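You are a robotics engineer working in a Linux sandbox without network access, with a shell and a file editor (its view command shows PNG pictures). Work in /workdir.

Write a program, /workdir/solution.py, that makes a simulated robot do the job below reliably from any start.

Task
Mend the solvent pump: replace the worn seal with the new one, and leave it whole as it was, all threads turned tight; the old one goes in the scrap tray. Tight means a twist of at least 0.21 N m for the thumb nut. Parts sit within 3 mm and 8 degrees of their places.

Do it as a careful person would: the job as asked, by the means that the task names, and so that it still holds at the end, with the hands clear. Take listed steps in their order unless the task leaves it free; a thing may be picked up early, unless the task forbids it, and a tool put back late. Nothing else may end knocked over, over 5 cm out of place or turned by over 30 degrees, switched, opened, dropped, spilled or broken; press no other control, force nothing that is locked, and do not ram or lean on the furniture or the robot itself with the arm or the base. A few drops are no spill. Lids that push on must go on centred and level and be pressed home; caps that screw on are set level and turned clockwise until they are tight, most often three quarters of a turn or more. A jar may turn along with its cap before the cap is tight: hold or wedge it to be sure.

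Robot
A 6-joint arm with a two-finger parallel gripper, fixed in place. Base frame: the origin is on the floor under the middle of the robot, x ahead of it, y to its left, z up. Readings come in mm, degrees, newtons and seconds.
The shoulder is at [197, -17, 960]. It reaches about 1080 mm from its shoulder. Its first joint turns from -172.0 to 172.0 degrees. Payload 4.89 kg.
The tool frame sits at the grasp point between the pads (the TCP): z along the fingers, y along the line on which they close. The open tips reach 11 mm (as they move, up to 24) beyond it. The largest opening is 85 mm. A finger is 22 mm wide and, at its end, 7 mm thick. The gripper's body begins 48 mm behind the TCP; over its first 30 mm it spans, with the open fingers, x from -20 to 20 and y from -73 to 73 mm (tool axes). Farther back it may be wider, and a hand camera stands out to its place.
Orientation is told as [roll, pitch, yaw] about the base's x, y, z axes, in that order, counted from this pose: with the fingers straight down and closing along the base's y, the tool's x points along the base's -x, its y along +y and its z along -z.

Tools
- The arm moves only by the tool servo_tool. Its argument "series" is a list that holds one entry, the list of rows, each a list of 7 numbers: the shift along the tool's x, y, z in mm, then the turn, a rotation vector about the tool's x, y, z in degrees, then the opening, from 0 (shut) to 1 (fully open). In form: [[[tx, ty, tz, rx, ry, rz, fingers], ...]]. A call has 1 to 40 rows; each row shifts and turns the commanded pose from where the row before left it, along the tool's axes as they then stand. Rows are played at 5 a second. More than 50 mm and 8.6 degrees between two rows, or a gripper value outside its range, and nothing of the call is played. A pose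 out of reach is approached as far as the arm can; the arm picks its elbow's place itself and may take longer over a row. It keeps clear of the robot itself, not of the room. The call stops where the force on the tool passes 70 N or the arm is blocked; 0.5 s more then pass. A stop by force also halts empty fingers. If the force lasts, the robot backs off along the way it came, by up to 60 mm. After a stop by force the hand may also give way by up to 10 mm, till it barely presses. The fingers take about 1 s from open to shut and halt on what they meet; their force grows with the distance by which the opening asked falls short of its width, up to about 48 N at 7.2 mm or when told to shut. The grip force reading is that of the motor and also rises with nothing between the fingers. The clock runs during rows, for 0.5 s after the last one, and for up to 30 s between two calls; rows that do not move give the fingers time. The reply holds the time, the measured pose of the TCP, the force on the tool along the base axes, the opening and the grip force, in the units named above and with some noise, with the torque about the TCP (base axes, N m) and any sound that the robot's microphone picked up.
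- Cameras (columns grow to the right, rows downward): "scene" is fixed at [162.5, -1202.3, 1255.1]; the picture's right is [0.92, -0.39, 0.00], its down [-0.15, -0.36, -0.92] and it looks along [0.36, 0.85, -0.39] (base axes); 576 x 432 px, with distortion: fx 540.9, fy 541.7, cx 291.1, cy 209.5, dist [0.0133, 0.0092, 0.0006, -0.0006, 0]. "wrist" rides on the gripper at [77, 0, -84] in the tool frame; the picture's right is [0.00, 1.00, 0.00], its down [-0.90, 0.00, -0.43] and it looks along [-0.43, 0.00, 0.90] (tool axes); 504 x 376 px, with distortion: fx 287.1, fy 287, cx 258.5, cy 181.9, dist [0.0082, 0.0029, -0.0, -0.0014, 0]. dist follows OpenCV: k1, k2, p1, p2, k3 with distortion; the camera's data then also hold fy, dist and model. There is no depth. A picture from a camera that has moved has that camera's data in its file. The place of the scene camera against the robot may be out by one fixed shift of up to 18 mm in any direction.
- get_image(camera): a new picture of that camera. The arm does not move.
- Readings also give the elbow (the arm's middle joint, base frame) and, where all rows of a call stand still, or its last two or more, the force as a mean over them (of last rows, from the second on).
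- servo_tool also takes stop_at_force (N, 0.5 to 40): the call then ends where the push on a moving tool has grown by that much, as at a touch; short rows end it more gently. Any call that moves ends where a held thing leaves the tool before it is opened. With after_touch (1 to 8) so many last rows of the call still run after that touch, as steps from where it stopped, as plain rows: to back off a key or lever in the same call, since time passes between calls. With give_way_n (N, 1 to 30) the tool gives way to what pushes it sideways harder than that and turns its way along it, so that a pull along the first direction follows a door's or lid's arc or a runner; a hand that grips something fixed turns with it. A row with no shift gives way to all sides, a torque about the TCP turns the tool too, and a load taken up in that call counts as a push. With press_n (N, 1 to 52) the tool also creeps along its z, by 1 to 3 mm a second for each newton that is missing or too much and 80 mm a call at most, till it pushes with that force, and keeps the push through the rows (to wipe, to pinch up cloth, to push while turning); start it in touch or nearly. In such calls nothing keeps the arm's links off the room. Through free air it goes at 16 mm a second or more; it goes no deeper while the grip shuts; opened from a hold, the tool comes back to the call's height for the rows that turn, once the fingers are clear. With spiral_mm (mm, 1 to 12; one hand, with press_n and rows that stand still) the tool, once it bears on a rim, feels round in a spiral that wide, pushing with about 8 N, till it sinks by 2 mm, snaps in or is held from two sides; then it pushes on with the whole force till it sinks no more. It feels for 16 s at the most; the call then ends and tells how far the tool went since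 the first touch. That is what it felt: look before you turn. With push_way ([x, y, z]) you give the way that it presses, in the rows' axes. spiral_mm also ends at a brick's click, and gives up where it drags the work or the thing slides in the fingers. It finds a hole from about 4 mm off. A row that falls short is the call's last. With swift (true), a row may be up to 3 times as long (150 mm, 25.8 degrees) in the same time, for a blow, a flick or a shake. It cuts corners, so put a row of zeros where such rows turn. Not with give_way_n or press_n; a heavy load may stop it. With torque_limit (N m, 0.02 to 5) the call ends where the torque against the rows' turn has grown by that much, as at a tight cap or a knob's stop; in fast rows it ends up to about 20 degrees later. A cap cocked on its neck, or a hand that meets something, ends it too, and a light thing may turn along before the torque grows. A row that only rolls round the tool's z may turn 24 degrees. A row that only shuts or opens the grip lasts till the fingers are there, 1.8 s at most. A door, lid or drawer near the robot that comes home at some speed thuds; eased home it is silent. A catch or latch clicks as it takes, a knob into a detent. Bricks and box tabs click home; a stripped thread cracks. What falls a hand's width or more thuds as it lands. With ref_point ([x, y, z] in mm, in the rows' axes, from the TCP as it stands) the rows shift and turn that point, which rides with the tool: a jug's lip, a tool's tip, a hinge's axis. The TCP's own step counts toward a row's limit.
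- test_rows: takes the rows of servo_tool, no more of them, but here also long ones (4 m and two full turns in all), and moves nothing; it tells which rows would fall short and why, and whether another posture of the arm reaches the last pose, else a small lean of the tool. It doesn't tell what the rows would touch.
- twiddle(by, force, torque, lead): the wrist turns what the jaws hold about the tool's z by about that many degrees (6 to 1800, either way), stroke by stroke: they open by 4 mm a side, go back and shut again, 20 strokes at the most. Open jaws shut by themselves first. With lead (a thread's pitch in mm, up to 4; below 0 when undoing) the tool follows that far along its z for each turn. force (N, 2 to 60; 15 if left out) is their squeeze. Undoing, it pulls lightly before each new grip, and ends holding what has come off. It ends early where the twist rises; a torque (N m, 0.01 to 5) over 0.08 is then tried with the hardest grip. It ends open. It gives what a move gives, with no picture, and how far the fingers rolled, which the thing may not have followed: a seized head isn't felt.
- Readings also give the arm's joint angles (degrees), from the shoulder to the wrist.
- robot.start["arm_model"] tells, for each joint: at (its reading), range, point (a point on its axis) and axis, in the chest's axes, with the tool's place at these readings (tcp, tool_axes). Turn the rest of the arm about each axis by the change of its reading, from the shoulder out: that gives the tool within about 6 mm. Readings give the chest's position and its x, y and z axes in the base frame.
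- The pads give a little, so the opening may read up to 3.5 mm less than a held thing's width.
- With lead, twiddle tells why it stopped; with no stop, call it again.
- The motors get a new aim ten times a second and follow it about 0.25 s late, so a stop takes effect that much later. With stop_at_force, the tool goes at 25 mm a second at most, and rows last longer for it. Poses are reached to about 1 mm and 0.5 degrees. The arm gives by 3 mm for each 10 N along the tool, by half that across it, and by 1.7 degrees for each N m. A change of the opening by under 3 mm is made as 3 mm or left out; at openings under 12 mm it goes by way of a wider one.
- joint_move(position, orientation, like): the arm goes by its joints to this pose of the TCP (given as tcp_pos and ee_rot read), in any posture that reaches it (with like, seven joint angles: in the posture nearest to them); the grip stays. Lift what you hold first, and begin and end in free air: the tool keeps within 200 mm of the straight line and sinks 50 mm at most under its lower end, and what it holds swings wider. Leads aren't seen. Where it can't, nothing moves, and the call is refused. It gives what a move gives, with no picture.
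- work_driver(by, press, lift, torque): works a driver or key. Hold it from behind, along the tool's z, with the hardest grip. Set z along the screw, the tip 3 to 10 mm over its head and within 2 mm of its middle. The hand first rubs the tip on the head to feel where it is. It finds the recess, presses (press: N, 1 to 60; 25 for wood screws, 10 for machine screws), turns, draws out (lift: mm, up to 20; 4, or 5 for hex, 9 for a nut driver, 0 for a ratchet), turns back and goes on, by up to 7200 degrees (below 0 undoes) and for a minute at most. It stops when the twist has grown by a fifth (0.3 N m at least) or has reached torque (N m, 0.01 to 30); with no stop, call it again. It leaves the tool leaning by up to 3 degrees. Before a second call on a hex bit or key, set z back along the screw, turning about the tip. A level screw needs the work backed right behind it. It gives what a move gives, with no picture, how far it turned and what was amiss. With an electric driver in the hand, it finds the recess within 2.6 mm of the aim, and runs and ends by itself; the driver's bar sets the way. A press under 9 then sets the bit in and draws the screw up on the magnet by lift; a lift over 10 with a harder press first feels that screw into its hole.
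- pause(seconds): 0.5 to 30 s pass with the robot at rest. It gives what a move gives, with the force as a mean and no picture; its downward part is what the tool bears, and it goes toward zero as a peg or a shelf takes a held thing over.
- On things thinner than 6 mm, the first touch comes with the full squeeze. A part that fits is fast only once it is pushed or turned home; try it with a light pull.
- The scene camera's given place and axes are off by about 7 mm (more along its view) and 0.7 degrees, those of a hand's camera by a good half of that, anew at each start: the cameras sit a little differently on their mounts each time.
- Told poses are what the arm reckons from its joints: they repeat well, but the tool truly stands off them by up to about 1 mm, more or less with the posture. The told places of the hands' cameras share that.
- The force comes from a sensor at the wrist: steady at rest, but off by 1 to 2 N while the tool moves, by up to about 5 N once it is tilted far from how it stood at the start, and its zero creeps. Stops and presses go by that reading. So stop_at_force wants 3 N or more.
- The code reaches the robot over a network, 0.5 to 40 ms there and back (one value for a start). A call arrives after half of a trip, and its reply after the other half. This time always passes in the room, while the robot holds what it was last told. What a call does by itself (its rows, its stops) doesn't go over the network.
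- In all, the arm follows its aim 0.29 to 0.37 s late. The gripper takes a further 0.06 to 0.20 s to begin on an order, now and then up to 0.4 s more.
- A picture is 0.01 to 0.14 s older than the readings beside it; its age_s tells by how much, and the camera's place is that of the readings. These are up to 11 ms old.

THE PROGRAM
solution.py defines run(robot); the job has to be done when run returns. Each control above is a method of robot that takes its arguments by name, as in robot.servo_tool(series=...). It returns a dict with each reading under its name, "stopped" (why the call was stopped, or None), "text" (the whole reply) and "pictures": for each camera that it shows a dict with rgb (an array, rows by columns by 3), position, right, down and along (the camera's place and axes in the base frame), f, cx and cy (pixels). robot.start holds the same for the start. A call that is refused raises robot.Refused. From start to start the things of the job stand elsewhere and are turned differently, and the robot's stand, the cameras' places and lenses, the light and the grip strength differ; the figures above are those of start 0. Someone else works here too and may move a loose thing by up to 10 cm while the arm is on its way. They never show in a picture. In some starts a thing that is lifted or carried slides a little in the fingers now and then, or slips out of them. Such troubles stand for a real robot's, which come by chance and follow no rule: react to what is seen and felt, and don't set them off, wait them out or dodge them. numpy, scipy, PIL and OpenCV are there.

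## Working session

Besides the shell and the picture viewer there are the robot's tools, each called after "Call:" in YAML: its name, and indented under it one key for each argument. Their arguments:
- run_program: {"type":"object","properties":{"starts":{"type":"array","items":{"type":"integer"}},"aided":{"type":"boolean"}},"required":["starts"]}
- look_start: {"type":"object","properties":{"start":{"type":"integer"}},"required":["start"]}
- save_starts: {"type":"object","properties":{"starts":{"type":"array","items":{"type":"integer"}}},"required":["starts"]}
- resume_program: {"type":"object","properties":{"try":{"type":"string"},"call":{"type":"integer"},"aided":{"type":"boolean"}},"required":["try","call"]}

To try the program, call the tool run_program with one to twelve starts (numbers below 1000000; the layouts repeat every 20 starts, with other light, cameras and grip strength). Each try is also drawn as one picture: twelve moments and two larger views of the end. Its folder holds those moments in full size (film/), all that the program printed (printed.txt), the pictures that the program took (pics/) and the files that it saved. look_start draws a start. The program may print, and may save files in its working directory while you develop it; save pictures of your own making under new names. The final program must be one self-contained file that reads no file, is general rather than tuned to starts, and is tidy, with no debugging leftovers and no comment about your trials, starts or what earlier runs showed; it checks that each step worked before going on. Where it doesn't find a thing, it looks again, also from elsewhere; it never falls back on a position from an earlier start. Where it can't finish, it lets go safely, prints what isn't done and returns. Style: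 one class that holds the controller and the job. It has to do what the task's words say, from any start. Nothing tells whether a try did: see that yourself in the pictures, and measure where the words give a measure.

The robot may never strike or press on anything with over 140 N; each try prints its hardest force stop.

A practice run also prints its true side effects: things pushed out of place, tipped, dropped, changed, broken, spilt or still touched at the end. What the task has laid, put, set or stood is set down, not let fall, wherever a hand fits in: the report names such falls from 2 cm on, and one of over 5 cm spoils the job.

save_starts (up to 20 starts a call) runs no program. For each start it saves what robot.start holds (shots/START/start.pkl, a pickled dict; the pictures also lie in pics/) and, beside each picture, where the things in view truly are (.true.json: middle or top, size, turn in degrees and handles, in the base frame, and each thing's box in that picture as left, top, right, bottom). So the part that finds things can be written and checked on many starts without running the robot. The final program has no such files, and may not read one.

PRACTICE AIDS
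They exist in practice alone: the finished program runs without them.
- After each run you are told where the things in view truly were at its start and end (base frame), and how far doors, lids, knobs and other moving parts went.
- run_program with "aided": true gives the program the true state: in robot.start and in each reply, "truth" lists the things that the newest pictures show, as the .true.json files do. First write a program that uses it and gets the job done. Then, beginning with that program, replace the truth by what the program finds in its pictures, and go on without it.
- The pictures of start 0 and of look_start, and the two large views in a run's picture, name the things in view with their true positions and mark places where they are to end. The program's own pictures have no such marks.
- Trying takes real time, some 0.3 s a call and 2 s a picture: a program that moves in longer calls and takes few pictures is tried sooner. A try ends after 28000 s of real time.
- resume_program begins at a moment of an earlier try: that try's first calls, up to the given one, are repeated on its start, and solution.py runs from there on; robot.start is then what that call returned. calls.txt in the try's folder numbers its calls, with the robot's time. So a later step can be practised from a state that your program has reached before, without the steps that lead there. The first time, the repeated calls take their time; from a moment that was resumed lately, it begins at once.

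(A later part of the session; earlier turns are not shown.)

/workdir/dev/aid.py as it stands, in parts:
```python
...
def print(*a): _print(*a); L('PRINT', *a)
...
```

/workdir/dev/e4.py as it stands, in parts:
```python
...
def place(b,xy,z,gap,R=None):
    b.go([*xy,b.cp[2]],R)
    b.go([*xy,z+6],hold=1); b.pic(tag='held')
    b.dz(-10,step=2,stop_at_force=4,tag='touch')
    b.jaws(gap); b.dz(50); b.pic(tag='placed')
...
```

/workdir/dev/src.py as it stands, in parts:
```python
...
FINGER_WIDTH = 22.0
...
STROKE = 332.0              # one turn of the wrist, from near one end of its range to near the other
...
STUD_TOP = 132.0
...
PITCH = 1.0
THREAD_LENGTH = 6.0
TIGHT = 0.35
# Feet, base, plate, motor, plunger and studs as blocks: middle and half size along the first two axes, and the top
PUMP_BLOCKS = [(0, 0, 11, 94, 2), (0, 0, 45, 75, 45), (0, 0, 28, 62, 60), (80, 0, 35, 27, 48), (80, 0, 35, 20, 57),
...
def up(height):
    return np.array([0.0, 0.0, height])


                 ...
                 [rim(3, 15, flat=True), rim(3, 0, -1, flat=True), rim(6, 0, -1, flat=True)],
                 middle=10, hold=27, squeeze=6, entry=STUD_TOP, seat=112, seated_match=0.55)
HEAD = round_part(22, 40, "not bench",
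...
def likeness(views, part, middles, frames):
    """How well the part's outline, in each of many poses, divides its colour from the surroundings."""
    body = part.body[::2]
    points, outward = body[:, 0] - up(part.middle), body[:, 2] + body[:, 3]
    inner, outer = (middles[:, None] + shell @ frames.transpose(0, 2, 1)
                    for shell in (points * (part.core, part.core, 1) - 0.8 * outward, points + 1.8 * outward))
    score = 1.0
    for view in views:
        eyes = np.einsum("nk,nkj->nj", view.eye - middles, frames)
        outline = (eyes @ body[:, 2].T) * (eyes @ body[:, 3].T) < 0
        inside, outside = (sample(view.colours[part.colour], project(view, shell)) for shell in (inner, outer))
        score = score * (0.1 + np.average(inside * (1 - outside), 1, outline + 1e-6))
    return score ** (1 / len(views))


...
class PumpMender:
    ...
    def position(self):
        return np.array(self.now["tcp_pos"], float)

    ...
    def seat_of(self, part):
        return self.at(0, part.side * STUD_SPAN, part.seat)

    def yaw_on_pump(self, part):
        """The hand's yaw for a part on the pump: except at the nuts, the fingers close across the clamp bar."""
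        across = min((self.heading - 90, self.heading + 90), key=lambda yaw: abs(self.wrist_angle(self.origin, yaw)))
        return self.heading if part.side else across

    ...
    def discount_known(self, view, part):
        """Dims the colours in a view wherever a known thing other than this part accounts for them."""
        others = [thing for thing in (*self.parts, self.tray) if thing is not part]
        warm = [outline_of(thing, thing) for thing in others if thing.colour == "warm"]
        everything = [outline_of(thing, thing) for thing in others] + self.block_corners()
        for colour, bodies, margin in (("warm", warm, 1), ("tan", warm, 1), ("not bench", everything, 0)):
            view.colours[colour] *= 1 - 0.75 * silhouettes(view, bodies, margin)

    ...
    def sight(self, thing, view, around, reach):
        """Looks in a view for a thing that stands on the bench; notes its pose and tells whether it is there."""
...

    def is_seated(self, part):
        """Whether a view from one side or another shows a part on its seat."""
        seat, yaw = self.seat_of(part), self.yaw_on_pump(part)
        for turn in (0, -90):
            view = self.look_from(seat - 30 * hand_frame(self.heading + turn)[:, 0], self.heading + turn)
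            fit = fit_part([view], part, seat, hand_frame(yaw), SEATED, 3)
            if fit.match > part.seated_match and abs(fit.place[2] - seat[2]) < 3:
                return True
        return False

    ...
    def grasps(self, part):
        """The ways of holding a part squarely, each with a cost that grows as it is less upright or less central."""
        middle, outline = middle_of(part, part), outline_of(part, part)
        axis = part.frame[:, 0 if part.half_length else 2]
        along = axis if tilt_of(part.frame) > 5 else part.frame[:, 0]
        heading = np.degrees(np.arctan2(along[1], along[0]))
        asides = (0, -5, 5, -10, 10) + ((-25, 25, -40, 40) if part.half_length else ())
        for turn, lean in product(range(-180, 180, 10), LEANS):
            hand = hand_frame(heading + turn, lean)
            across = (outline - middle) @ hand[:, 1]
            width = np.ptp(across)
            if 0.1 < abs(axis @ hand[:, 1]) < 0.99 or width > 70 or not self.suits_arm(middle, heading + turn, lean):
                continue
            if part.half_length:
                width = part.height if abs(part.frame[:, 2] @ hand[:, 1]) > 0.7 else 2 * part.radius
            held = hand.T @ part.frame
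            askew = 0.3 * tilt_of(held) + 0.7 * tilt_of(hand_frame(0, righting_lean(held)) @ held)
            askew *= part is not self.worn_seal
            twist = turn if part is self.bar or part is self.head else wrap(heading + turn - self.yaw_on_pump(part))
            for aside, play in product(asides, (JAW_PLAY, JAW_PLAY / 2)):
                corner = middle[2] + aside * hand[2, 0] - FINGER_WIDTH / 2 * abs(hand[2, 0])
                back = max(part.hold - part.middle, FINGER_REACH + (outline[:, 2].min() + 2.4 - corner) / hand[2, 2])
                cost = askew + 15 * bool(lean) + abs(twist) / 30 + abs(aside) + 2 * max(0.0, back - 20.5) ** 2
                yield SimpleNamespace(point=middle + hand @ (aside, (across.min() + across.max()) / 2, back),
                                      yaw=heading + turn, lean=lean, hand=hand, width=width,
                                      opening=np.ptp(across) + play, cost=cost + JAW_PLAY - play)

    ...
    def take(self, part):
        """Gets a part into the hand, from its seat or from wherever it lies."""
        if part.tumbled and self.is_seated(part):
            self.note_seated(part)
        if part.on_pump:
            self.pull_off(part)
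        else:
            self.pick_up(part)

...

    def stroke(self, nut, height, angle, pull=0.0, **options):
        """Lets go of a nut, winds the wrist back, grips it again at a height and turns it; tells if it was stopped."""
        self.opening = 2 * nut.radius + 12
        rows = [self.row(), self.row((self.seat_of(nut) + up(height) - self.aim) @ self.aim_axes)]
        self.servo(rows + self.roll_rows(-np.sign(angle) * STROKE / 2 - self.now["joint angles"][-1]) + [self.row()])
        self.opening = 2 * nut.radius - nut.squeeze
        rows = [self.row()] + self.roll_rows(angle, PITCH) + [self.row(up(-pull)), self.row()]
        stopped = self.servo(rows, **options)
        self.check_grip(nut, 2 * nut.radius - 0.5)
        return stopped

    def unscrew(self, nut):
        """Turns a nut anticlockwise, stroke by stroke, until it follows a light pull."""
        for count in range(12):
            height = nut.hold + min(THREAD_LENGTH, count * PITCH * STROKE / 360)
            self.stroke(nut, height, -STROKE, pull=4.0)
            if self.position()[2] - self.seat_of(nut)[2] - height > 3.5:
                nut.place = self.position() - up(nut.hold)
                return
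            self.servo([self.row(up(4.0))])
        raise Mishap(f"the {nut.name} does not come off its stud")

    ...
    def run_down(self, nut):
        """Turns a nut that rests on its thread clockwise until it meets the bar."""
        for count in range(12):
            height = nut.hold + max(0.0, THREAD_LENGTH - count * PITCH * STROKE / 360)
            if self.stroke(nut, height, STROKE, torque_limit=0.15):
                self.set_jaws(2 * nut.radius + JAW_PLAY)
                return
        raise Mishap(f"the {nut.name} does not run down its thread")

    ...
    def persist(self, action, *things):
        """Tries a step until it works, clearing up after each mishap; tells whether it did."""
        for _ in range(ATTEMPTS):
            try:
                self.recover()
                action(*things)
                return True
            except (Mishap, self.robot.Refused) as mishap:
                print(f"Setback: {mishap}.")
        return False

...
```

```bash
cd /workdir; grep -n -B12 -A3 "fingers met something" runs/025_start426/log.txt | cut -c1-260 | head -40; grep -n "SIGHT scrap" runs/025_start426/log.txt; grep -o "scrap_tray\[[^ ]*" runs/025_start426/log.txt | uniq -c; grep PUMP runs/025_start426/log.txt
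```

```text
123-#101 PIC new_seal[615, -161, 746]y149t0 pump_head[515, -300, 831]y-90t0 clamp_bar[515, -300, 846]y-90t0 thumb_nut[515, -253, 860]y-90t0 thumb_nut[628, -468, 747]y64t0 scrap_tray[564, -491, 752]y-75t0
124-#102 servo 4  t 234.7 [613.0, -448.8, 935.0] [-0.1, -0.1, -50.0] j6 0.0 F [0.1, 0.1, -0.3] Tz -0.03 gap 84.8 0.1 
125-#103 servo 16  t 238.6 [650.7, -461.5, 935.3] [-0.4, -0.1, -165.2] j6 116.9 F [0.0, 0.3, -0.2] Tz -0.01 gap 84.8 0.1 
126-#104 servo 4  t 240.1 [650.6, -461.0, 835.0] [-0.1, -0.1, -165.2] j6 116.9 F [0.0, -0.1, 0.6] Tz -0.01 gap 84.8 0.0 
127-#105 PIC new_seal[615, -161, 746]y149t0 pump_head[515, -300, 831]y-90t0 clamp_bar[515, -300, 846]y-90t0 thumb_nut[515, -253, 860]y-90t0 thumb_nut[628, -468, 747]y64t0 scrap_tray[564, -491, 752]y-75t0
128-FIT right thumb nut reach 40 ('R', [113.7, -167.7, 0.0], 'tilt', 0, 'match', 0.92) true tilt 0 err 1.2
129-GRASP right thumb nut off [0.0, 0.0, 17.0] yaw -80 lean 0 w 27.4 cost 2.7 room 10.9
130-#106 servo 4  t 254.5 [650.6, -461.2, 935.2] [0.0, -0.1, -165.2] j6 116.9 F [0.1, 0.0, -0.2] Tz -0.02 gap 41.2 0.0 
131-#107 servo 12  t 257.6 [628.5, -467.7, 935.2] [0.0, 0.2, -80.0] j6 30.1 F [0.9, -0.3, 0.0] Tz -0.02 gap 41.2 0.1 
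132-#108 servo 4  t 259.1 [627.8, -467.7, 817.0] [0.0, 0.2, -80.1] j6 30.1 F [0.2, 0.0, 0.3] Tz 0.0 gap 41.2 0.0 
133-#109 servo 2 {'stop_at_force': 6} t 260.9 [628.1, -467.8, 794.0] [0.0, 0.2, -80.1] j6 30.1 F [0.3, -0.4, 0.4] Tz 0.0 gap 41.2 0.0 
134-#110 servo 7 {'stop_at_force': 6} t 262.2 [628.3, -468.3, 787.2] [-0.1, 0.2, -80.1] j6 30.2 F [0.2, -0.4, 1.1] Tz 0.01 gap 41.2 0.0 stopped in row 4: the force on the tool changed by as much as was asked; the commanded pose now lies on the ro
135:PRINT Setback: the fingers met something on their way to the right thumb nut.
136-#111 servo 5  t 263.9 [628.2, -467.8, 934.9] [0.0, 0.2, -80.1] j6 30.1 F [0.2, -0.6, -0.2] Tz -0.02 gap 41.2 0.0 
137-#112 servo 12  t 267.0 [556.0, -299.0, 1080.0] [0.1, 0.1, 0.0] j6 -44.4 F [0.8, -0.3, -0.3] Tz -0.03 gap 85.3 0.0 
138-#113 PIC new_seal[615, -161, 746]y149t0 pump_head[515, -300, 831]y-90t0 clamp_bar[515, -300, 846]y-90t0 thumb_nut[515, -253, 860]y-90t0 thumb_nut[628, -468, 747]y64t0 scrap_tray[564, -491, 752]y-75t0
--
158-#131 PIC new_seal[615, -161, 746]y149t0 pump_head[515, -300, 831]y-90t0 clamp_bar[515, -300, 846]y-90t0 thumb_nut[515, -253, 860]y-90t0 thumb_nut[628, -468, 747]y64t0 scrap_tray[564, -491, 752]y-75t0
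159-#132 servo 4  t 304.7 [613.3, -449.2, 935.0] [-0.3, 0.2, -49.6] j6 -0.2 F [0.2, -0.1, -0.3] Tz -0.02 gap 85.3 0.1 
160-#133 servo 16  t 308.6 [651.3, -461.2, 934.6] [0.0, -0.2, -164.8] j6 116.6 F [0.0, 0.3, -0.1] Tz -0.01 gap 85.3 0.0 
161-#134 servo 4  t 310.1 [651.2, -461.0, 834.5] [0.0, -0.2, -164.7] j6 116.5 F [0.2, -0.6, 0.6] Tz 0.0 gap 85.3 0.0 
162-#135 PIC new_seal[615, -161, 746]y149t0 pump_head[515, -300, 831]y-90t0 clamp_bar[515, -300, 846]y-90t0 thumb_nut[515, -253, 860]y-90t0 thumb_nut[628, -468, 747]y64t0 scrap_tray[564, -491, 752]y-75t0
163-FIT right thumb nut reach 40 ('R', [113.4, -167.7, 0.0], 'tilt', 0, 'match', 0.89) true tilt 0 err 0.9
164-GRASP right thumb nut off [0.0, 0.0, 17.0] yaw 102 lean 0 w 27.4 cost 3.4 room 10.8
165-#136 servo 4  t 323.4 [651.4, -461.3, 935.1] [0.1, -0.1, -164.7] j6 116.6 F [-0.2, -0.3, -0.2] Tz -0.03 gap 41.6 0.1 
166-#137 servo 35  t 331.1 [628.7, -466.9, 935.0] [-0.1, 0.2, 102.1] j6 -151.9 F [0.5, -0.2, 0.4] Tz -0.01 gap 41.6 0.1 
167-#138 servo 4  t 332.6 [628.4, -467.2, 817.0] [0.0, 0.2, 102.0] j6 -151.9 F [0.0, 0.0, 0.4] Tz 0.01 gap 41.6 0.1 
168-#139 servo 2 {'stop_at_force': 6} t 334.4 [628.6, -467.6, 793.8] [-0.1, 0.2, 102.0] j6 -151.9 F [0.2, -0.1, 0.6] Tz 0.0 gap 41.6 0.0 
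169-#140 servo 7 {'stop_at_force': 6} t 335.7 [628.5, -467.6, 787.1] [0.0, 0.2, 102.0] j6 -151.9 F [0.6, -0.4, 0.9] Tz 0.01 gap 41.6 0.0 stopped in row 4: the force on the tool changed by as much as was asked; the commanded pose now lies on the ro
170:PRINT Setback: the fingers met something on their way to the right thumb nut.
171-#141 servo 5  t 337.4 [628.7, -467.3, 935.3] [-0.1, -0.1, 102.0] j6 -151.9 F [-0.2, -0.3, 0.0] Tz -0.03 gap 41.6 0.1 
172-#142 servo 14  t 340.9 [555.3, -300.2, 1081.0] [0.0, -0.1, 0.0] j6 -44.6 F [0.3, -0.4, -0.1] Tz -0.02 gap 85.3 0.1 
173-#143 PIC new_seal[615, -161, 746]y149t0 pump_head[515, -300, 831]y-90t0 clamp_bar[515, -300, 846]y-90t0 thumb_nut[515, -253, 860]y-90t0 thumb_nut[628, -468, 747]y64t0 scrap_tray[564, -491, 752]y-75t0
--
193-#161 PIC new_seal[615, -161, 746]y149t0 pump_head[515, -300, 831]y-90t0 clamp_bar[515, -300, 846]y-90t0 thumb_nut[515, -253, 860]y-90t0 thumb_nut[628, -468, 747]y64t0 scrap_tray[564, -491, 752]y-75t0
194-#162 servo 4  t 376.6 [613.3, -449.0, 935.5] [0.2, 0.1, -49.6] j6 -0.3 F [0.2, 0.0, -0.5] Tz -0.03 gap 85.3 0.0 
195-#163 servo 16  t 380.5 [651.5, -460.8, 935.1] [-0.2, 0.1, -164.7] j6 116.5 F [-0.1, -0.6, 0.5] Tz -0.02 gap 85.3 0.0 
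196-#164 servo 4  t 382.0 [651.5, -461.0, 834.9] [-0.2, 0.1, -164.7] j6 116.4 F [0.0, -0.1, 0.1] Tz 0.01 gap 85.3 0.1 
197-#165 PIC new_seal[615, -161, 746]y149t0 pump_head[515, -300, 831]y-90t0 clamp_bar[515, -300, 846]y-90t0 thumb_nut[515, -253, 860]y-90t0 thumb_nut[628, -468, 747]y64t0 scrap_tray[564, -491, 752]y-75t0
198-FIT right thumb nut reach 40 ('R', [113.6, -167.6, 0.0], 'tilt', 0, 'match', 0.92) true tilt 0 err 1.1
26:SIGHT scrap tray reach 520 True [571.3, -485.4, 740.2] -81.1 err [-1.7, 1.6]
426:SIGHT scrap tray reach 130 True [564.2, -491.4, 740.2] -75.3 err [0.2, -0.4]
440:SIGHT scrap tray reach 130 True [564.3, -491.3, 740.2] -75.2 err [0.3, -0.3]
     17 scrap_tray[573,
    100 scrap_tray[564,
PUMP [515.4, -299.8, 740.0] -0.09 [  0.93   1.53 -10.93   0.1   -0.06   0.03]
PUMP [515.4, -299.8, 740.2] -0.09 [  0.94   1.63 -11.09   0.1   -0.07   0.02]
```

```bash
cd /workdir; n=$(grep -n "scrap_tray\[564" runs/025_start426/log.txt | head -1 | cut -d: -f1); sed -n "$((n-22)),$((n))p" runs/025_start426/log.txt | cut -c1-250; cat runs/025_start426/printed.txt | tail -15
```

```text
#68 servo 4  t 159.2 [631.2, -345.7, 830.0] [0.0, 0.1, -43.0] j6 0.2 F [-0.4, -0.4, 0.4] Tz -0.01 gap 84.8 0.2 
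#69 PIC new_seal[615, -161, 746]y149t0 pump_head[515, -300, 831]y-90t0 clamp_bar[515, -300, 846]y-90t0 thumb_nut[515, -253, 860]y-90t0 thumb_nut[647, -362, 747]y5t180 scrap_tray[573, -487, 752]y-81t0
#70 servo 4  t 160.8 [631.2, -346.0, 935.5] [0.0, 0.1, -43.0] j6 0.2 F [0.2, 0.3, -0.3] Tz -0.02 gap 84.8 0.0 
#71 servo 16  t 164.7 [669.4, -352.7, 1029.2] [0.0, 0.1, -157.9] j6 116.8 F [-0.1, -0.1, -0.1] Tz -0.04 gap 84.8 0.1 
#72 PIC new_seal[615, -161, 746]y149t0 pump_head[515, -300, 831]y-90t0 clamp_bar[515, -300, 846]y-90t0 thumb_nut[515, -253, 860]y-90t0 thumb_nut[647, -362, 747]y5t180 scrap_tray[573, -487, 752]y-81t0
FIT right thumb nut reach 40 ('R', [132.6, -61.4, 15.0], 'tilt', 180, 'match', 0.71) true tilt 180 err 1.3
GRASP right thumb nut off [-10.0, -0.0, 20.8] yaw -98 lean -45 w 27.4 cost 139.0 room 14.2
#73 servo 9  t 177.5 [641.7, -404.3, 934.8] [-0.1, 0.1, -97.9] j6 52.2 F [0.2, 0.3, 0.4] Tz 0.01 gap 41.2 0.0 
#74 servo 7  t 179.6 [642.1, -404.3, 935.3] [-0.3, 44.9, -98.0] j6 33.1 F [0.9, -1.1, 0.7] Tz 0.1 gap 41.2 0.0 
#75 servo 5  t 181.3 [641.2, -404.1, 801.8] [-0.3, 45.0, -98.0] j6 33.0 F [0.8, -1.5, 0.8] Tz 0.11 gap 41.2 0.1 
#76 servo 2 {'stop_at_force': 6} t 183.1 [643.6, -388.1, 786.1] [-0.3, 44.9, -98.0] j6 33.8 F [1.2, -1.2, 0.8] Tz 0.14 gap 41.2 0.0 
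#77 servo 7 {'stop_at_force': 6} t 185.2 [646.5, -369.5, 766.5] [-0.3, 44.9, -98.0] j6 34.7 F [1.3, -1.1, 0.8] Tz 0.16 gap 41.2 0.0 
#78 servo 1  t 187.1 [646.2, -368.8, 766.7] [-0.3, 44.9, -98.1] j6 34.7 F [1.17, -1.1, 0.67] Tz 0.17 gap 27.3 38.2 
PARK right thumb nut [60.0, 240.0, 0.0] 330 35
CARRY right thumb nut to [131, -68, 63] [18, 24, 29, 34, 40, 45, 47, 48, 49, 50, 50, 50]
#79 servo 13  t 191.9 [646.5, -368.4, 803.8] [0.0, 0.1, -97.9] j6 54.6 F [0.4, 0.0, -0.4] Tz -0.02 gap 27.3 39.0 
CARRY right thumb nut to [42, 249, 63] [56, 81, 91, 91, 91, 91, 91, 91, 86, 71, 66, 66, 66, 71, 71, 71, 51, 49, 49, 49, 49, 49]
#80 servo 3  t 193.4 [638.6, -339.1, 844.6] [-0.1, -0.1, -91.7] j6 49.9 F [0.1, 0.2, -0.1] Tz -0.02 gap 35.3 0.1 
TOSS right thumb nut [123.3, -39.2, 104.4]
PRINT Setback: let go for practice.
#81 servo 4  t 194.9 [638.5, -338.4, 935.0] [-0.1, -0.1, -91.7] j6 49.9 F [-0.1, 0.4, -0.7] Tz -0.03 gap 35.3 0.1 
#82 servo 13  t 198.2 [557.0, -299.1, 1079.9] [0.2, 0.3, -0.5] j6 -43.9 F [0.4, 0.0, -0.1] Tz -0.02 gap 84.8 0.0 
#83 PIC new_seal[615, -161, 746]y149t0 pump_head[515, -300, 831]y-90t0 clamp_bar[515, -300, 846]y-90t0 thumb_nut[515, -253, 860]y-90t0 thumb_nut[628, -468, 747]y64t0 scrap_tray[564, -491, 752]y-75t0
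Setback: let go for practice.
Setback: let go for practice.
Setback: the fingers met something on their way to the right thumb nut.
Setback: the fingers met something on their way to the right thumb nut.
Setback: the fingers met something on their way to the right thumb nut.
Setback: the fingers met something on their way to the right thumb nut.
Setback: the fingers met something on their way to the right thumb nut.
Setback: let go for practice.
Setback: let go for practice.
The pump is mended.
```

```bash
cd /workdir; cp dev/src.py dev/src_v6.py; python - <<'EOF'
import re
p='dev/src.py'; s=open(p).read()
def sub(a,b,n=1):
    global s
    assert s.count(a)==n,(a,s.count(a))
    s=s.replace(a,b)
sub("middle=10, hold=27, squeeze=6, entry=STUD_TOP","middle=10, hold=27, squeeze=8, entry=STUD_TOP")
sub('''    def is_seated(self, part):
        """Whether a view from one side or another shows a part on its seat."""
        seat, yaw = self.seat_of(part), self.yaw_on_pump(part)
''','''    def is_seated(self, part, leeway=0.0):
        """Whether a view from one side or another shows a part on its seat, or no more than the leeway over it."""
        seat, yaw = self.seat_of(part) + up(leeway / 2), self.yaw_on_pump(part)
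''')
sub("abs(fit.place[2] - seat[2]) < 3:","abs(fit.place[2] - seat[2]) < 3 + leeway / 2:")
sub("if part.tumbled and self.is_seated(part):","if part.tumbled and self.is_seated(part, THREAD_LENGTH if part.side else 0.0):")
sub('''    def stroke(self, nut, height, angle, pull=0.0, **options):''','''    def stroke(self, nut, height, angle, squeeze, pull=0.0, **options):''')
sub("self.opening = 2 * nut.radius - nut.squeeze\n","self.opening = 2 * nut.radius - squeeze\n")
sub('''        for count in range(12):
            height = nut.hold + min(THREAD_LENGTH, count * PITCH * STROKE / 360)
            self.stroke(nut, height, -STROKE, pull=4.0)
            if self.position()[2] - self.seat_of(nut)[2] - height > 3.5:
''','''        resting = self.now["force"][2]
        for count in range(12):
            height = nut.hold + min(THREAD_LENGTH, count * PITCH * STROKE / 360)
            self.stroke(nut, height, -STROKE, nut.squeeze, pull=4.0)
            if self.position()[2] - self.seat_of(nut)[2] - height > 3.5 and resting - self.now["force"][2] < 4.5:
''')
sub("if self.stroke(nut, height, STROKE, torque_limit=0.15):","if self.stroke(nut, height, STROKE, RUNNING_SQUEEZE, torque_limit=0.15):")
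sub("TIGHT = 0.35\n","RUNNING_SQUEEZE = 6.0       # light enough for the fingers to slip when a spinning nut comes home\nTIGHT = 0.35\n")
sub('''        for view in views:
            self.discount_known(view, part)
''','''        any(self.sight(self.tray, view, self.tray.place, 30) for view in views)
        for view in views:
            self.discount_known(view, part)
''')
sub('''                corner = middle[2] + aside * hand[2, 0] - FINGER_WIDTH / 2 * abs(hand[2, 0])
''','''                spot = middle + aside * (axis if part.half_length else hand[:, 0])
                corner = spot[2] - FINGER_WIDTH / 2 * abs(hand[2, 0])
''')
sub("point=middle + hand @ (aside, (across.min() + across.max()) / 2, back),","point=spot + hand @ (0, (across.min() + across.max()) / 2, back),")
sub("except (Mishap, self.robot.Refused) as mishap:","except (Mishap, self.robot.Refused, ValueError) as mishap:")
open(p,'w').write(s)
p='dev/aid.py'; s=open(p).read()
sub('''    def is_seated(self, part):
        ok = super().is_seated(part);''','''    def is_seated(self, part, *a):
        ok = super().is_seated(part, *a);''')
open(p,'w').write(s)
EOF
# force data: pull strokes in all runs
python - <<'EOF'
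import glob,re,numpy as np
held=[];free=[];rest=[]
for f in glob.glob('/workdir/runs/0[12]*_start*/log.txt'):
    L=open(f).read().splitlines()
    for i,l in enumerate(L):
        if re.match(r'#\d+ servo 18  t',l) and ' j6 -16' in l:
            m=re.search(r'F \[([^\]]*)\].*gap ([\d.]+) ([\d.]+)',l)
            if not m or float(m.group(2))>30: continue
            fz=float(m.group(1).split(',')[2])
            nxt=L[i+1:i+3]
            if len(nxt)<2: continue
            (held if re.match(r'#\d+ servo 1[5-9] ',nxt[1]) else free).append((fz,float(m.group(3)),f[14:26]))
print(len(held),np.percentile([h[0] for h in held],[0,1,50,99,100]),sorted(held)[-6:])
print(len(free),np.percentile([h[0] for h in free],[0,1,50,99,100]),sorted(free)[:6])
EOF
```

```text
1327 [-15.6   -14.548 -11.     -7.5    -6.4  ] [(-7.2, 20.1, '013_start18/'), (-7.2, 28.2, '020_start155'), (-7.1, 31.0, '017_start103'), (-6.9, 24.1, '017_start103'), (-6.4, 19.8, '019_start206'), (-6.4, 26.5, '017_start106')]
225 [-11.1    -7.688  -0.9     0.452   0.6  ] [(-11.1, 22.7, '017_start110'), (-10.0, 21.4, '023_start353'), (-9.2, 16.8, '025_start433'), (-2.9, 19.8, '023_start347'), (-2.8, 24.4, '017_start104'), (-2.6, 21.1, '019_start212')]
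```

```bash
cd /workdir; python - <<'EOF'
p='dev/src.py'; s=open(p).read()
a='''        any(self.sight(self.tray, view, self.tray.place, 30) for view in views)
        for view in views:
'''
b='''        for view in views:
            self.sight(self.tray, view, self.tray.place, 30)
'''
assert a in s
open(p,'w').write(s.replace(a,b))
EOF
for r in 017_start110 023_start353; do n=$(grep -nE "servo 18 .* j6 -16.*, -(11.1|10.0)\] " runs/$r/log.txt | cut -d: -f1); for k in $n; do if ! sed -n "$((k+2))p" runs/$r/log.txt | grep -qE "servo 1[5-9] "; then echo $r; sed -n "$((k-4)),$((k+6))p" runs/$r/log.txt | cut -c1-230; fi; done; done
```

```text
017_start110
#29 servo 18  t 52.9 [564.1, -347.3, 880.8] [0.2, -0.1, 146.5] j6 166.4 F [0.0, -0.2, 0.3] Tz -0.01 gap 39.9 0.1 
#30 servo 18  t 57.5 [564.5, -346.7, 882.1] [0.0, 0.1, 119.2] j6 -166.3 F [3.8, 0.3, -9.5] Tz -0.03 gap 27.6 22.4 
#31 servo 1  t 58.4 [564.5, -346.7, 882.1] [0.0, 0.1, 119.2] j6 -166.3 F [3.1, 1.9, -2.6] Tz -0.02 gap 27.6 22.4 
#32 servo 18  t 63.5 [564.8, -347.2, 882.1] [0.2, -0.2, 146.4] j6 166.6 F [-0.6, -0.1, 0.0] Tz 0.0 gap 39.9 0.0 
#33 servo 18  t 68.1 [564.9, -346.9, 884.4] [0.2, 0.1, 118.5] j6 -165.5 F [-0.6, -0.1, -11.1] Tz -0.01 gap 27.3 22.7 
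#34 servo 1  t 69.0 [564.9, -346.8, 884.4] [0.2, 0.2, 118.5] j6 -165.5 F [-0.67, -0.03, -12.01] Tz 0.01 gap 27.3 21.7 
#35 servo 6 {'stop_at_force': 20} t 70.3 [565.5, -347.2, 903.7] [0.1, 0.3, 118.4] j6 -165.5 F [-0.2, -0.4, -0.4] Tz -0.02 gap 20.7 0.0 stopped in row 5: the held thing left the tool; the commanded pose is now the measured one
PRINT Setback: the right thumb nut slipped out of the fingers.
#36 servo 2  t 71.4 [565.1, -347.0, 934.9] [0.2, 0.2, 118.4] j6 -165.5 F [-0.1, -0.3, -0.7] Tz -0.02 gap 20.7 0.0 
#37 servo 16  t 75.2 [605.2, -299.8, 1080.7] [-0.2, 0.1, -0.2] j6 -41.0 F [-0.3, -0.8, -0.8] Tz -0.03 gap 84.9 0.1 
#38 PIC new_seal[657, -81, 746]y-84t0 pump_head[565, -300, 831]y-90t0 clamp_bar[565, -300, 846]y-90t0 thumb_nut[565, -253, 860]y-90t0 thumb_nut[565, -347, 862]y-167t0 scrap_tray[583, -542, 752]y-102t0
023_start353
#29 servo 18  t 52.3 [615.3, -397.0, 880.9] [0.1, -0.1, 147.1] j6 166.0 F [-0.1, 0.0, 0.6] Tz -0.01 gap 40.0 0.0 
#30 servo 18  t 57.0 [615.1, -397.3, 882.2] [0.4, -0.1, 119.1] j6 -165.9 F [0.2, -0.1, -11.1] Tz 0.0 gap 28.1 20.6 
#31 servo 1  t 57.8 [615.1, -397.3, 882.3] [0.4, -0.1, 119.0] j6 -165.8 F [-1.0, 1.1, -4.2] Tz -0.01 gap 28.1 20.9 
#32 servo 18  t 62.9 [615.2, -396.5, 881.9] [0.1, 0.0, 147.3] j6 165.9 F [-0.3, 0.1, 0.4] Tz 0.0 gap 40.0 0.1 
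#33 servo 18  t 67.5 [614.8, -396.9, 884.4] [0.1, 0.2, 119.2] j6 -166.0 F [-0.4, 0.6, -10.0] Tz -0.03 gap 27.6 21.4 
#34 servo 1  t 68.4 [614.9, -397.0, 885.6] [0.1, 0.2, 119.2] j6 -166.1 F [-0.88, 0.69, -8.19] Tz 0.0 gap 27.3 19.0 
PARK right thumb nut [110.0, -90.0, 0.0] 120 0
#35 servo 6 {'stop_at_force': 20} t 70.2 [614.5, -396.7, 904.9] [0.3, 0.3, 119.2] j6 -166.0 F [0.0, 0.6, 0.3] Tz -0.01 gap 20.3 0.0 stopped in row 5: the held thing left the tool; the commanded pose is now the measured one
PRINT Setback: the right thumb nut slipped out of the fingers.
#36 servo 2  t 71.8 [615.1, -396.8, 934.9] [-0.1, -0.1, 119.2] j6 -166.2 F [-0.5, 0.8, 0.3] Tz -0.02 gap 23.1 0.0 
#37 servo 16  t 75.7 [656.0, -349.2, 1080.6] [-0.2, 0.0, 0.3] j6 -41.8 F [0.2, 0.6, 0.1] Tz -0.02 gap 85.3 0.0 
```

```bash
cd /workdir; cat dev/src.py dev/aid.py > solution.py; python -m pyflakes dev/src.py 2>/dev/null; python -c "import ast;ast.parse(open('solution.py').read())"; awk 'length>120' dev/src.py
```

```text
(no output)
```

Call:
run_program:
  starts: [433,353,110,426,420,428]
  aided: true

```text
start 433: the program ran to its end; ended at 684 s after 286 calls; force stops 0; side effects: none; picture: runs/026_start433/film.png
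truly, at the start (base frame, mm): new seal middle [780.0, -220.0, 746.0], turned 68.0 degrees; pump head middle [615.0, -350.0, 831.0], turned -90.0 degrees; clamp bar middle [615.0, -350.0, 846.0], turned -90.0 degrees; thumb nut middle [615.0, -303.0, 860.0], turned -90.0 degrees; thumb nut middle [615.0, -397.0, 860.0], turned -90.0 degrees; scrap top [649.0, -544.0, 744.0], turned -130.0 degrees
truly, at the end (base frame, mm): pump head middle [616.0, -350.0, 831.0], turned -90.0 degrees; clamp bar middle [616.0, -349.0, 846.0], turned -90.0 degrees; thumb nut middle [615.0, -303.0, 860.0], turned 34.0 degrees; thumb nut middle [615.0, -397.0, 860.0], turned 30.0 degrees; worn seal middle [648.0, -543.0, 750.0], turned 0.0 degrees; scrap top [649.0, -544.0, 744.0], turned -130.0 degrees; scrap tray middle [649.0, -544.0, 752.0], turned -130.0 degrees; pump leaflet middle [958.0, -432.0, 873.0], turned -75.0 degrees
Setback: the fingers did not close on the new seal.
The pump is mended.

start 353: the program ran to its end; ended at 611 s after 261 calls; force stops 0; side effects: none; picture: runs/026_start353/film.png
truly, at the start (base frame, mm): new seal middle [780.0, -221.0, 746.0], turned 68.0 degrees; pump head middle [615.0, -350.0, 831.0], turned -90.0 degrees; clamp bar middle [615.0, -350.0, 846.0], turned -90.0 degrees; thumb nut middle [615.0, -303.0, 860.0], turned -90.0 degrees; thumb nut middle [615.0, -397.0, 860.0], turned -90.0 degrees; scrap top [649.0, -544.0, 744.0], turned -130.0 degrees
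truly, at the end (base frame, mm): pump head middle [615.0, -350.0, 831.0], turned -90.0 degrees; clamp bar middle [615.0, -350.0, 846.0], turned -90.0 degrees; thumb nut middle [615.0, -303.0, 860.0], turned 45.0 degrees; thumb nut middle [615.0, -397.0, 860.0], turned 33.0 degrees; worn seal middle [650.0, -543.0, 750.0], turned 0.0 degrees; scrap top [649.0, -544.0, 744.0], turned -130.0 degrees; scrap tray middle [649.0, -544.0, 752.0], turned -130.0 degrees; pump leaflet middle [958.0, -433.0, 873.0], turned -75.0 degrees
The pump is mended.

start 110: the program ran to its end; ended at 627 s after 271 calls; force stops 0; side effects: none; picture: runs/026_start110/film.png
truly, at the start (base frame, mm): new seal middle [657.0, -81.0, 746.0], turned -84.0 degrees; pump head middle [565.0, -300.0, 831.0], turned -90.0 degrees; clamp bar middle [565.0, -300.0, 846.0], turned -90.0 degrees; thumb nut middle [565.0, -253.0, 860.0], turned -90.0 degrees; thumb nut middle [565.0, -347.0, 860.0], turned -90.0 degrees; scrap top [583.0, -542.0, 744.0], turned -102.0 degrees
truly, at the end (base frame, mm): pump head middle [565.0, -301.0, 831.0], turned -90.0 degrees; clamp bar middle [565.0, -300.0, 846.0], turned -90.0 degrees; thumb nut middle [565.0, -253.0, 860.0], turned 38.0 degrees; thumb nut middle [565.0, -347.0, 860.0], turned 34.0 degrees; worn seal middle [584.0, -542.0, 750.0], turned 0.0 degrees; scrap top [583.0, -542.0, 744.0], turned -102.0 degrees; pump leaflet middle [879.0, -377.0, 873.0], turned -86.0 degrees; scrap tray middle [583.0, -542.0, 752.0], turned -102.0 degrees
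The pump is mended.

start 426: the program ran to its end; ended at 624 s after 259 calls; force stops 0; side effects: none; picture: runs/026_start426/film.png
truly, at the start (base frame, mm): new seal middle [615.0, -161.0, 746.0], turned 149.0 degrees; pump head middle [515.0, -300.0, 831.0], turned -90.0 degrees; clamp bar middle [515.0, -300.0, 846.0], turned -90.0 degrees; thumb nut middle [515.0, -253.0, 860.0], turned -90.0 degrees; thumb nut middle [515.0, -347.0, 860.0], turned -90.0 degrees; scrap top [573.0, -487.0, 744.0], turned -81.0 degrees; scrap tray middle [573.0, -487.0, 752.0], turned -81.0 degrees; pump leaflet middle [794.0, -267.0, 873.0], turned -88.0 degrees
truly, at the end (base frame, mm): pump head middle [515.0, -300.0, 831.0], turned -60.0 degrees; clamp bar middle [515.0, -300.0, 846.0], turned -90.0 degrees; thumb nut middle [515.0, -347.0, 860.0], turned 45.0 degrees; thumb nut middle [515.0, -253.0, 860.0], turned 48.0 degrees; worn seal middle [574.0, -486.0, 750.0], turned 0.0 degrees; scrap top [573.0, -487.0, 744.0], turned -81.0 degrees; pump leaflet middle [794.0, -267.0, 873.0], turned -88.0 degrees; scrap tray middle [573.0, -487.0, 752.0], turned -81.0 degrees
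Setback: the right thumb nut is no longer where it was.
The pump is mended.

start 420: the program ran to its end; ended at 760 s after 326 calls; force stops 0; side effects: none; picture: runs/026_start420/film.png
truly, at the start (base frame, mm): new seal middle [492.0, -202.0, 746.0], turned -154.0 degrees; pump head middle [515.0, -400.0, 831.0], turned -90.0 degrees; clamp bar middle [515.0, -400.0, 846.0], turned -90.0 degrees; thumb nut middle [515.0, -353.0, 860.0], turned -90.0 degrees; thumb nut middle [515.0, -447.0, 860.0], turned -90.0 degrees; scrap top [624.0, -678.0, 744.0], turned -101.0 degrees
truly, at the end (base frame, mm): pump head middle [515.0, -400.0, 831.0], turned -90.0 degrees; clamp bar middle [515.0, -400.0, 846.0], turned -90.0 degrees; thumb nut middle [515.0, -353.0, 860.0], turned 51.0 degrees; thumb nut middle [515.0, -447.0, 860.0], turned 14.0 degrees; worn seal middle [623.0, -678.0, 750.0], turned -50.0 degrees; scrap top [624.0, -678.0, 744.0], turned -101.0 degrees; pump leaflet middle [771.0, -374.0, 873.0], turned -95.0 degrees
Setback: the right thumb nut slipped out of the fingers.
Setback: the clamp bar is no longer where it was.
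The pump is mended.

start 428: the program ran to its end; ended at 978 s after 377 calls; force stops 0; side effects: none; picture: runs/026_start428/film.png
truly, at the start (base frame, mm): new seal middle [686.0, -66.0, 746.0], turned -109.0 degrees; pump head middle [565.0, -350.0, 831.0], turned -90.0 degrees; clamp bar middle [565.0, -350.0, 846.0], turned -90.0 degrees; thumb nut middle [565.0, -303.0, 860.0], turned -90.0 degrees; thumb nut middle [565.0, -397.0, 860.0], turned -90.0 degrees; scrap top [622.0, -590.0, 744.0], turned -123.0 degrees
truly, at the end (base frame, mm): pump head middle [565.0, -350.0, 831.0], turned -41.0 degrees; clamp bar middle [565.0, -351.0, 846.0], turned 90.0 degrees; thumb nut middle [565.0, -303.0, 860.0], turned 74.0 degrees; thumb nut middle [565.0, -397.0, 860.0], turned 41.0 degrees; worn seal middle [620.0, -590.0, 750.0], turned 0.0 degrees; scrap top [622.0, -590.0, 744.0], turned -123.0 degrees; scrap tray middle [622.0, -590.0, 752.0], turned -123.0 degrees
Setback: the pump head slipped out of the fingers.
Setback: the fingers did not close on the pump head.
Setback: the clamp bar slipped out of the fingers.
The pump is mended.
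```

```bash
cd /workdir; grep -E "PIC|=====|GRASP|PARK|PRINT" runs/026_start426/log.txt | sed -E 's/(new_seal|worn_seal|clamp_bar|scrap_tray|thumb_nut)\[[^]]*\]y-?[0-9]+t[0-9]+ ?//g' | cut -c1-140 | sed -n '12,80p'; echo; sed -n '/===== put_on new/,/===== put_on pump/p' runs/026_start433/log.txt | cut -c1-220 | head -40
```

```text
#22 PIC pump_head[515, -300, 831]y-90t0 
PARK right thumb nut [20.0, 160.0, 0.0] 120 0
===== take_off left thumb nut
#54 PIC pump_head[515, -300, 831]y-90t0 
PARK left thumb nut [90.0, 220.0, 0.0] 120 0
===== take_off clamp bar
#86 PIC pump_head[515, -300, 831]y-90t0 
PARK clamp bar [10.0, 270.0, 0.0] 210 0
===== take_off pump head
#98 PIC pump_head[515, -300, 831]y-90t0 
PARK pump head [100.0, 80.0, 0.0] 270 0
===== scrap worn seal
#110 PIC pump_head[616, -220, 771]y-90t0 
#122 PIC pump_head[616, -220, 771]y-90t0 
===== put_on new seal
#124 PIC pump_head[616, -220, 771]y-90t0 
GRASP new seal off [0.0, 0.0, 20.0] yaw -90 lean 0 w 24.0 cost 0.0 room 18.5
#127 PIC pump_head[616, -220, 771]y-90t0 
#137 PIC pump_head[616, -220, 771]y-90t0 
===== put_on pump head
#139 PIC pump_head[616, -220, 771]y-90t0 
GRASP pump head off [0.0, 0.0, 20.0] yaw -120 lean 0 w 44.2 cost 1.3 room 17.5
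#142 PIC pump_head[616, -220, 771]y-90t0 
#152 PIC pump_head[515, -300, 831]y-61t0 
===== put_on clamp bar
#154 PIC pump_head[515, -300, 831]y-61t0 
GRASP clamp bar off [0.0, 0.0, 20.0] yaw -150 lean 0 w 28.0 cost 0.0 room 33.9
#157 PIC pump_head[515, -300, 831]y-61t0 
#169 PIC pump_head[515, -300, 831]y-60t0 
===== put_on right thumb nut
#171 PIC pump_head[515, -300, 831]y-60t0 
GRASP right thumb nut off [-0.0, -0.0, 17.0] yaw 5 lean 0 w 27.4 cost 0.5 room 26.4
#174 PIC pump_head[515, -300, 831]y-60t0 
PRINT Setback: the right thumb nut is no longer where it was.
#177 PIC pump_head[515, -300, 831]y-60t0 
GRASP right thumb nut off [-0.0, -0.0, 17.0] yaw -5 lean 0 w 27.4 cost 0.5 room 12.6
#180 PIC pump_head[515, -300, 831]y-60t0 
#205 PIC pump_head[515, -300, 831]y-60t0 
===== put_on left thumb nut
#207 PIC pump_head[515, -300, 831]y-60t0 
GRASP left thumb nut off [0.0, -0.0, 17.0] yaw -2 lean 0 w 27.4 cost 0.3 room 73.0
#210 PIC pump_head[515, -300, 831]y-60t0 
#235 PIC pump_head[515, -300, 831]y-60t0 
===== tighten right thumb nut
===== tighten left thumb nut
===== withdraw 
PRINT The pump is mended.

===== put_on new seal
#123 servo 10  t 303.3 [779.6, -221.6, 936.1] [0.0, 0.0, 0.1] j6 -27.5 F [-0.1, 0.4, 0.4] Tz -0.01 gap 85.1 0.0 
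#124 PIC new_seal[780, -220, 746]y68t0 pump_head[736, -131, 771]y-90t0 clamp_bar[636, -130, 746]y-120t0 thumb_nut[686, -211, 747]y69t0 thumb_nut[725, -441, 747]y74t0 scrap_tray[649, -544, 752]y-130t0
SIGHT new seal reach 130 True [780.0, -220.5, 740.5] -0.0 err [-0.0, -0.5]
GRASP new seal off [0.0, 0.0, 20.0] yaw -90 lean 0 w 24.0 cost 0.0 room 26.3
#125 servo 13  t 306.9 [779.9, -220.6, 935.9] [0.1, -0.1, -90.1] j6 62.8 F [0.0, 0.1, 0.6] Tz -0.01 gap 38.4 0.1 
#126 servo 5  t 308.6 [779.1, -220.2, 813.7] [0.1, -0.1, -90.1] j6 62.8 F [-0.1, 0.2, 0.7] Tz -0.01 gap 38.4 0.1 
#127 PIC new_seal[780, -220, 746]y68t0 pump_head[736, -131, 771]y-90t0 clamp_bar[636, -130, 746]y-120t0 thumb_nut[686, -211, 747]y69t0 thumb_nut[725, -441, 747]y74t0 scrap_tray[649, -544, 752]y-130t0
SIGHT new seal reach 10 True [779.8, -220.9, 740.5] -0.0 err [-0.2, -0.9]
#128 servo 2 {'stop_at_force': 6} t 310.5 [779.1, -220.4, 790.6] [0.1, -0.1, -90.1] j6 62.8 F [0.0, 0.5, 0.8] Tz -0.01 gap 38.4 0.0 
#129 servo 6 {'stop_at_force': 6} t 312.4 [779.1, -220.4, 766.6] [0.1, -0.1, -90.1] j6 62.8 F [0.5, 0.5, 0.5] Tz -0.01 gap 38.4 0.2 
#130 servo 1  t 313.7 [779.1, -220.4, 766.6] [0.1, -0.1, -90.1] j6 62.8 F [0.36, 0.57, 0.62] Tz -0.02 gap 19.8 0.2 
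PRINT Setback: the fingers did not close on the new seal.
#131 servo 6  t 315.6 [779.5, -220.1, 935.6] [0.1, -0.1, -90.1] j6 62.8 F [-0.1, 0.5, 0.1] Tz -0.05 gap 19.8 0.1 
#132 servo 13  t 318.9 [585.4, -351.2, 935.8] [0.3, -0.1, -0.2] j6 -45.9 F [0.4, 0.4, 0.1] Tz -0.02 gap 85.1 0.1 
#133 PIC new_seal[860, -162, 746]y49t0 pump_head[736, -131, 771]y-90t0 clamp_bar[636, -130, 746]y-120t0 thumb_nut[686, -211, 747]y69t0 thumb_nut[725, -441, 747]y74t0 worn_seal[648, -543, 750]y0t0 scrap_tray[649, -544, 75
#134 servo 13  t 322.3 [615.2, -320.4, 936.1] [-0.1, 0.2, -89.9] j6 47.8 F [0.1, 0.3, 0.3] Tz -0.01 gap 85.1 0.0 
#135 PIC new_seal[860, -162, 746]y49t0 pump_head[736, -131, 771]y-90t0 clamp_bar[636, -130, 746]y-120t0 thumb_nut[686, -211, 747]y69t0 thumb_nut[725, -441, 747]y74t0 worn_seal[648, -543, 750]y0t0 scrap_tray[649, -544, 75
SEATED new seal False
#136 pause  {'seconds': 2} t 324.9 [615.2, -320.5, 936.1] [-0.1, 0.2, -89.9] j6 47.8 F [0.07, 0.27, 0.08] Tz -0.01 gap 85.1 0.1 
#137 servo 8  t 327.2 [832.3, -179.4, 1030.8] [-0.3, 0.0, -142.0] j6 119.1 F [-0.6, 0.6, 0.4] Tz -0.01 gap 85.1 0.1 
#138 PIC new_seal[860, -162, 746]y49t0 pump_head[736, -131, 771]y-90t0 clamp_bar[636, -130, 746]y-120t0 thumb_nut[686, -211, 747]y69t0 thumb_nut[725, -441, 747]y74t0 worn_seal[648, -543, 750]y0t0
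#139 servo 16  t 331.2 [721.3, -190.7, 1005.5] [0.0, 0.1, -27.2] j6 -0.1 F [0.5, 0.2, 0.2] Tz -0.01 gap 85.1 0.2 
#140 PIC new_seal[860, -162, 746]y49t0 pump_head[736, -131, 771]y-90t0 clamp_bar[636, -130, 746]y-120t0 thumb_nut[686, -211, 747]y69t0 thumb_nut[725, -441, 747]y74t0 worn_seal[648, -543, 750]y0t0 scrap_tray[649, -544, 75
#141 servo 16  t 335.1 [777.9, -286.8, 1005.3] [0.2, 0.1, 87.9] j6 -119.6 F [0.1, 0.7, 0.2] Tz -0.02 gap 85.1 0.1 
#142 PIC new_seal[860, -162, 746]y49t0 pump_head[736, -131, 771]y-90t0 clamp_bar[636, -130, 746]y-120t0 thumb_nut[686, -211, 747]y69t0 thumb_nut[725, -441, 747]y74t0 scrap_tray[649, -544, 752]y-130t0
SIGHT scrap tray reach 30 True [646.7, -540.8, 740.5] 49.0 err [-2.3, 3.2]
SIGHT scrap tray reach 30 False  49.0 err None
SIGHT scrap tray reach 30 False  49.0 err None
FIT new seal reach 220 ('R', [244.8, 188.6, -0.0], 'tilt', 0, 'match', 0.87) true tilt 0 err 1.3
#143 servo 5  t 347.2 [861.8, -184.7, 1029.8] [0.2, -0.2, 94.3] j6 -116.7 F [0.4, 0.1, 0.5] Tz -0.02 gap 85.1 0.0 
#144 PIC new_seal[860, -162, 746]y49t0 pump_head[736, -131, 771]y-90t0 clamp_bar[636, -130, 746]y-120t0 thumb_nut[686, -211, 747]y69t0 thumb_nut[725, -441, 747]y74t0
#145 servo 16  t 351.2 [838.7, -154.1, 1030.3] [0.1, 0.2, -20.6] j6 -0.4 F [0.4, 0.5, 0.3] Tz -0.02 gap 85.1 0.0 
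#146 PIC new_seal[860, -162, 746]y49t0 pump_head[736, -131, 771]y-90t0 clamp_bar[636, -130, 746]y-120t0 thumb_nut[686, -211, 747]y69t0 thumb_nut[725, -441, 747]y74t0
#147 servo 16  t 355.1 [876.7, -146.6, 1030.1] [-0.1, 0.1, -135.5] j6 116.0 F [-0.4, 0.1, 0.2] Tz -0.03 gap 85.1 0.1 
#148 PIC new_seal[860, -162, 746]y49t0 pump_head[736, -131, 771]y-90t0 clamp_bar[636, -130, 746]y-120t0 thumb_nut[686, -211, 747]y69t0 thumb_nut[725, -441, 747]y74t0 worn_seal[648, -543, 750]y0t0
SIGHT scrap tray reach 30 False  49.0 err None
SIGHT scrap tray reach 30 False  49.0 err None
SIGHT scrap tray reach 30 True [653.0, -544.6, 740.5] 48.8 err None
FIT new seal reach 40 ('R', [244.5, 189.4, -0.0], 'tilt', 0, 'match', 0.9) true tilt 0 err 0.7
```

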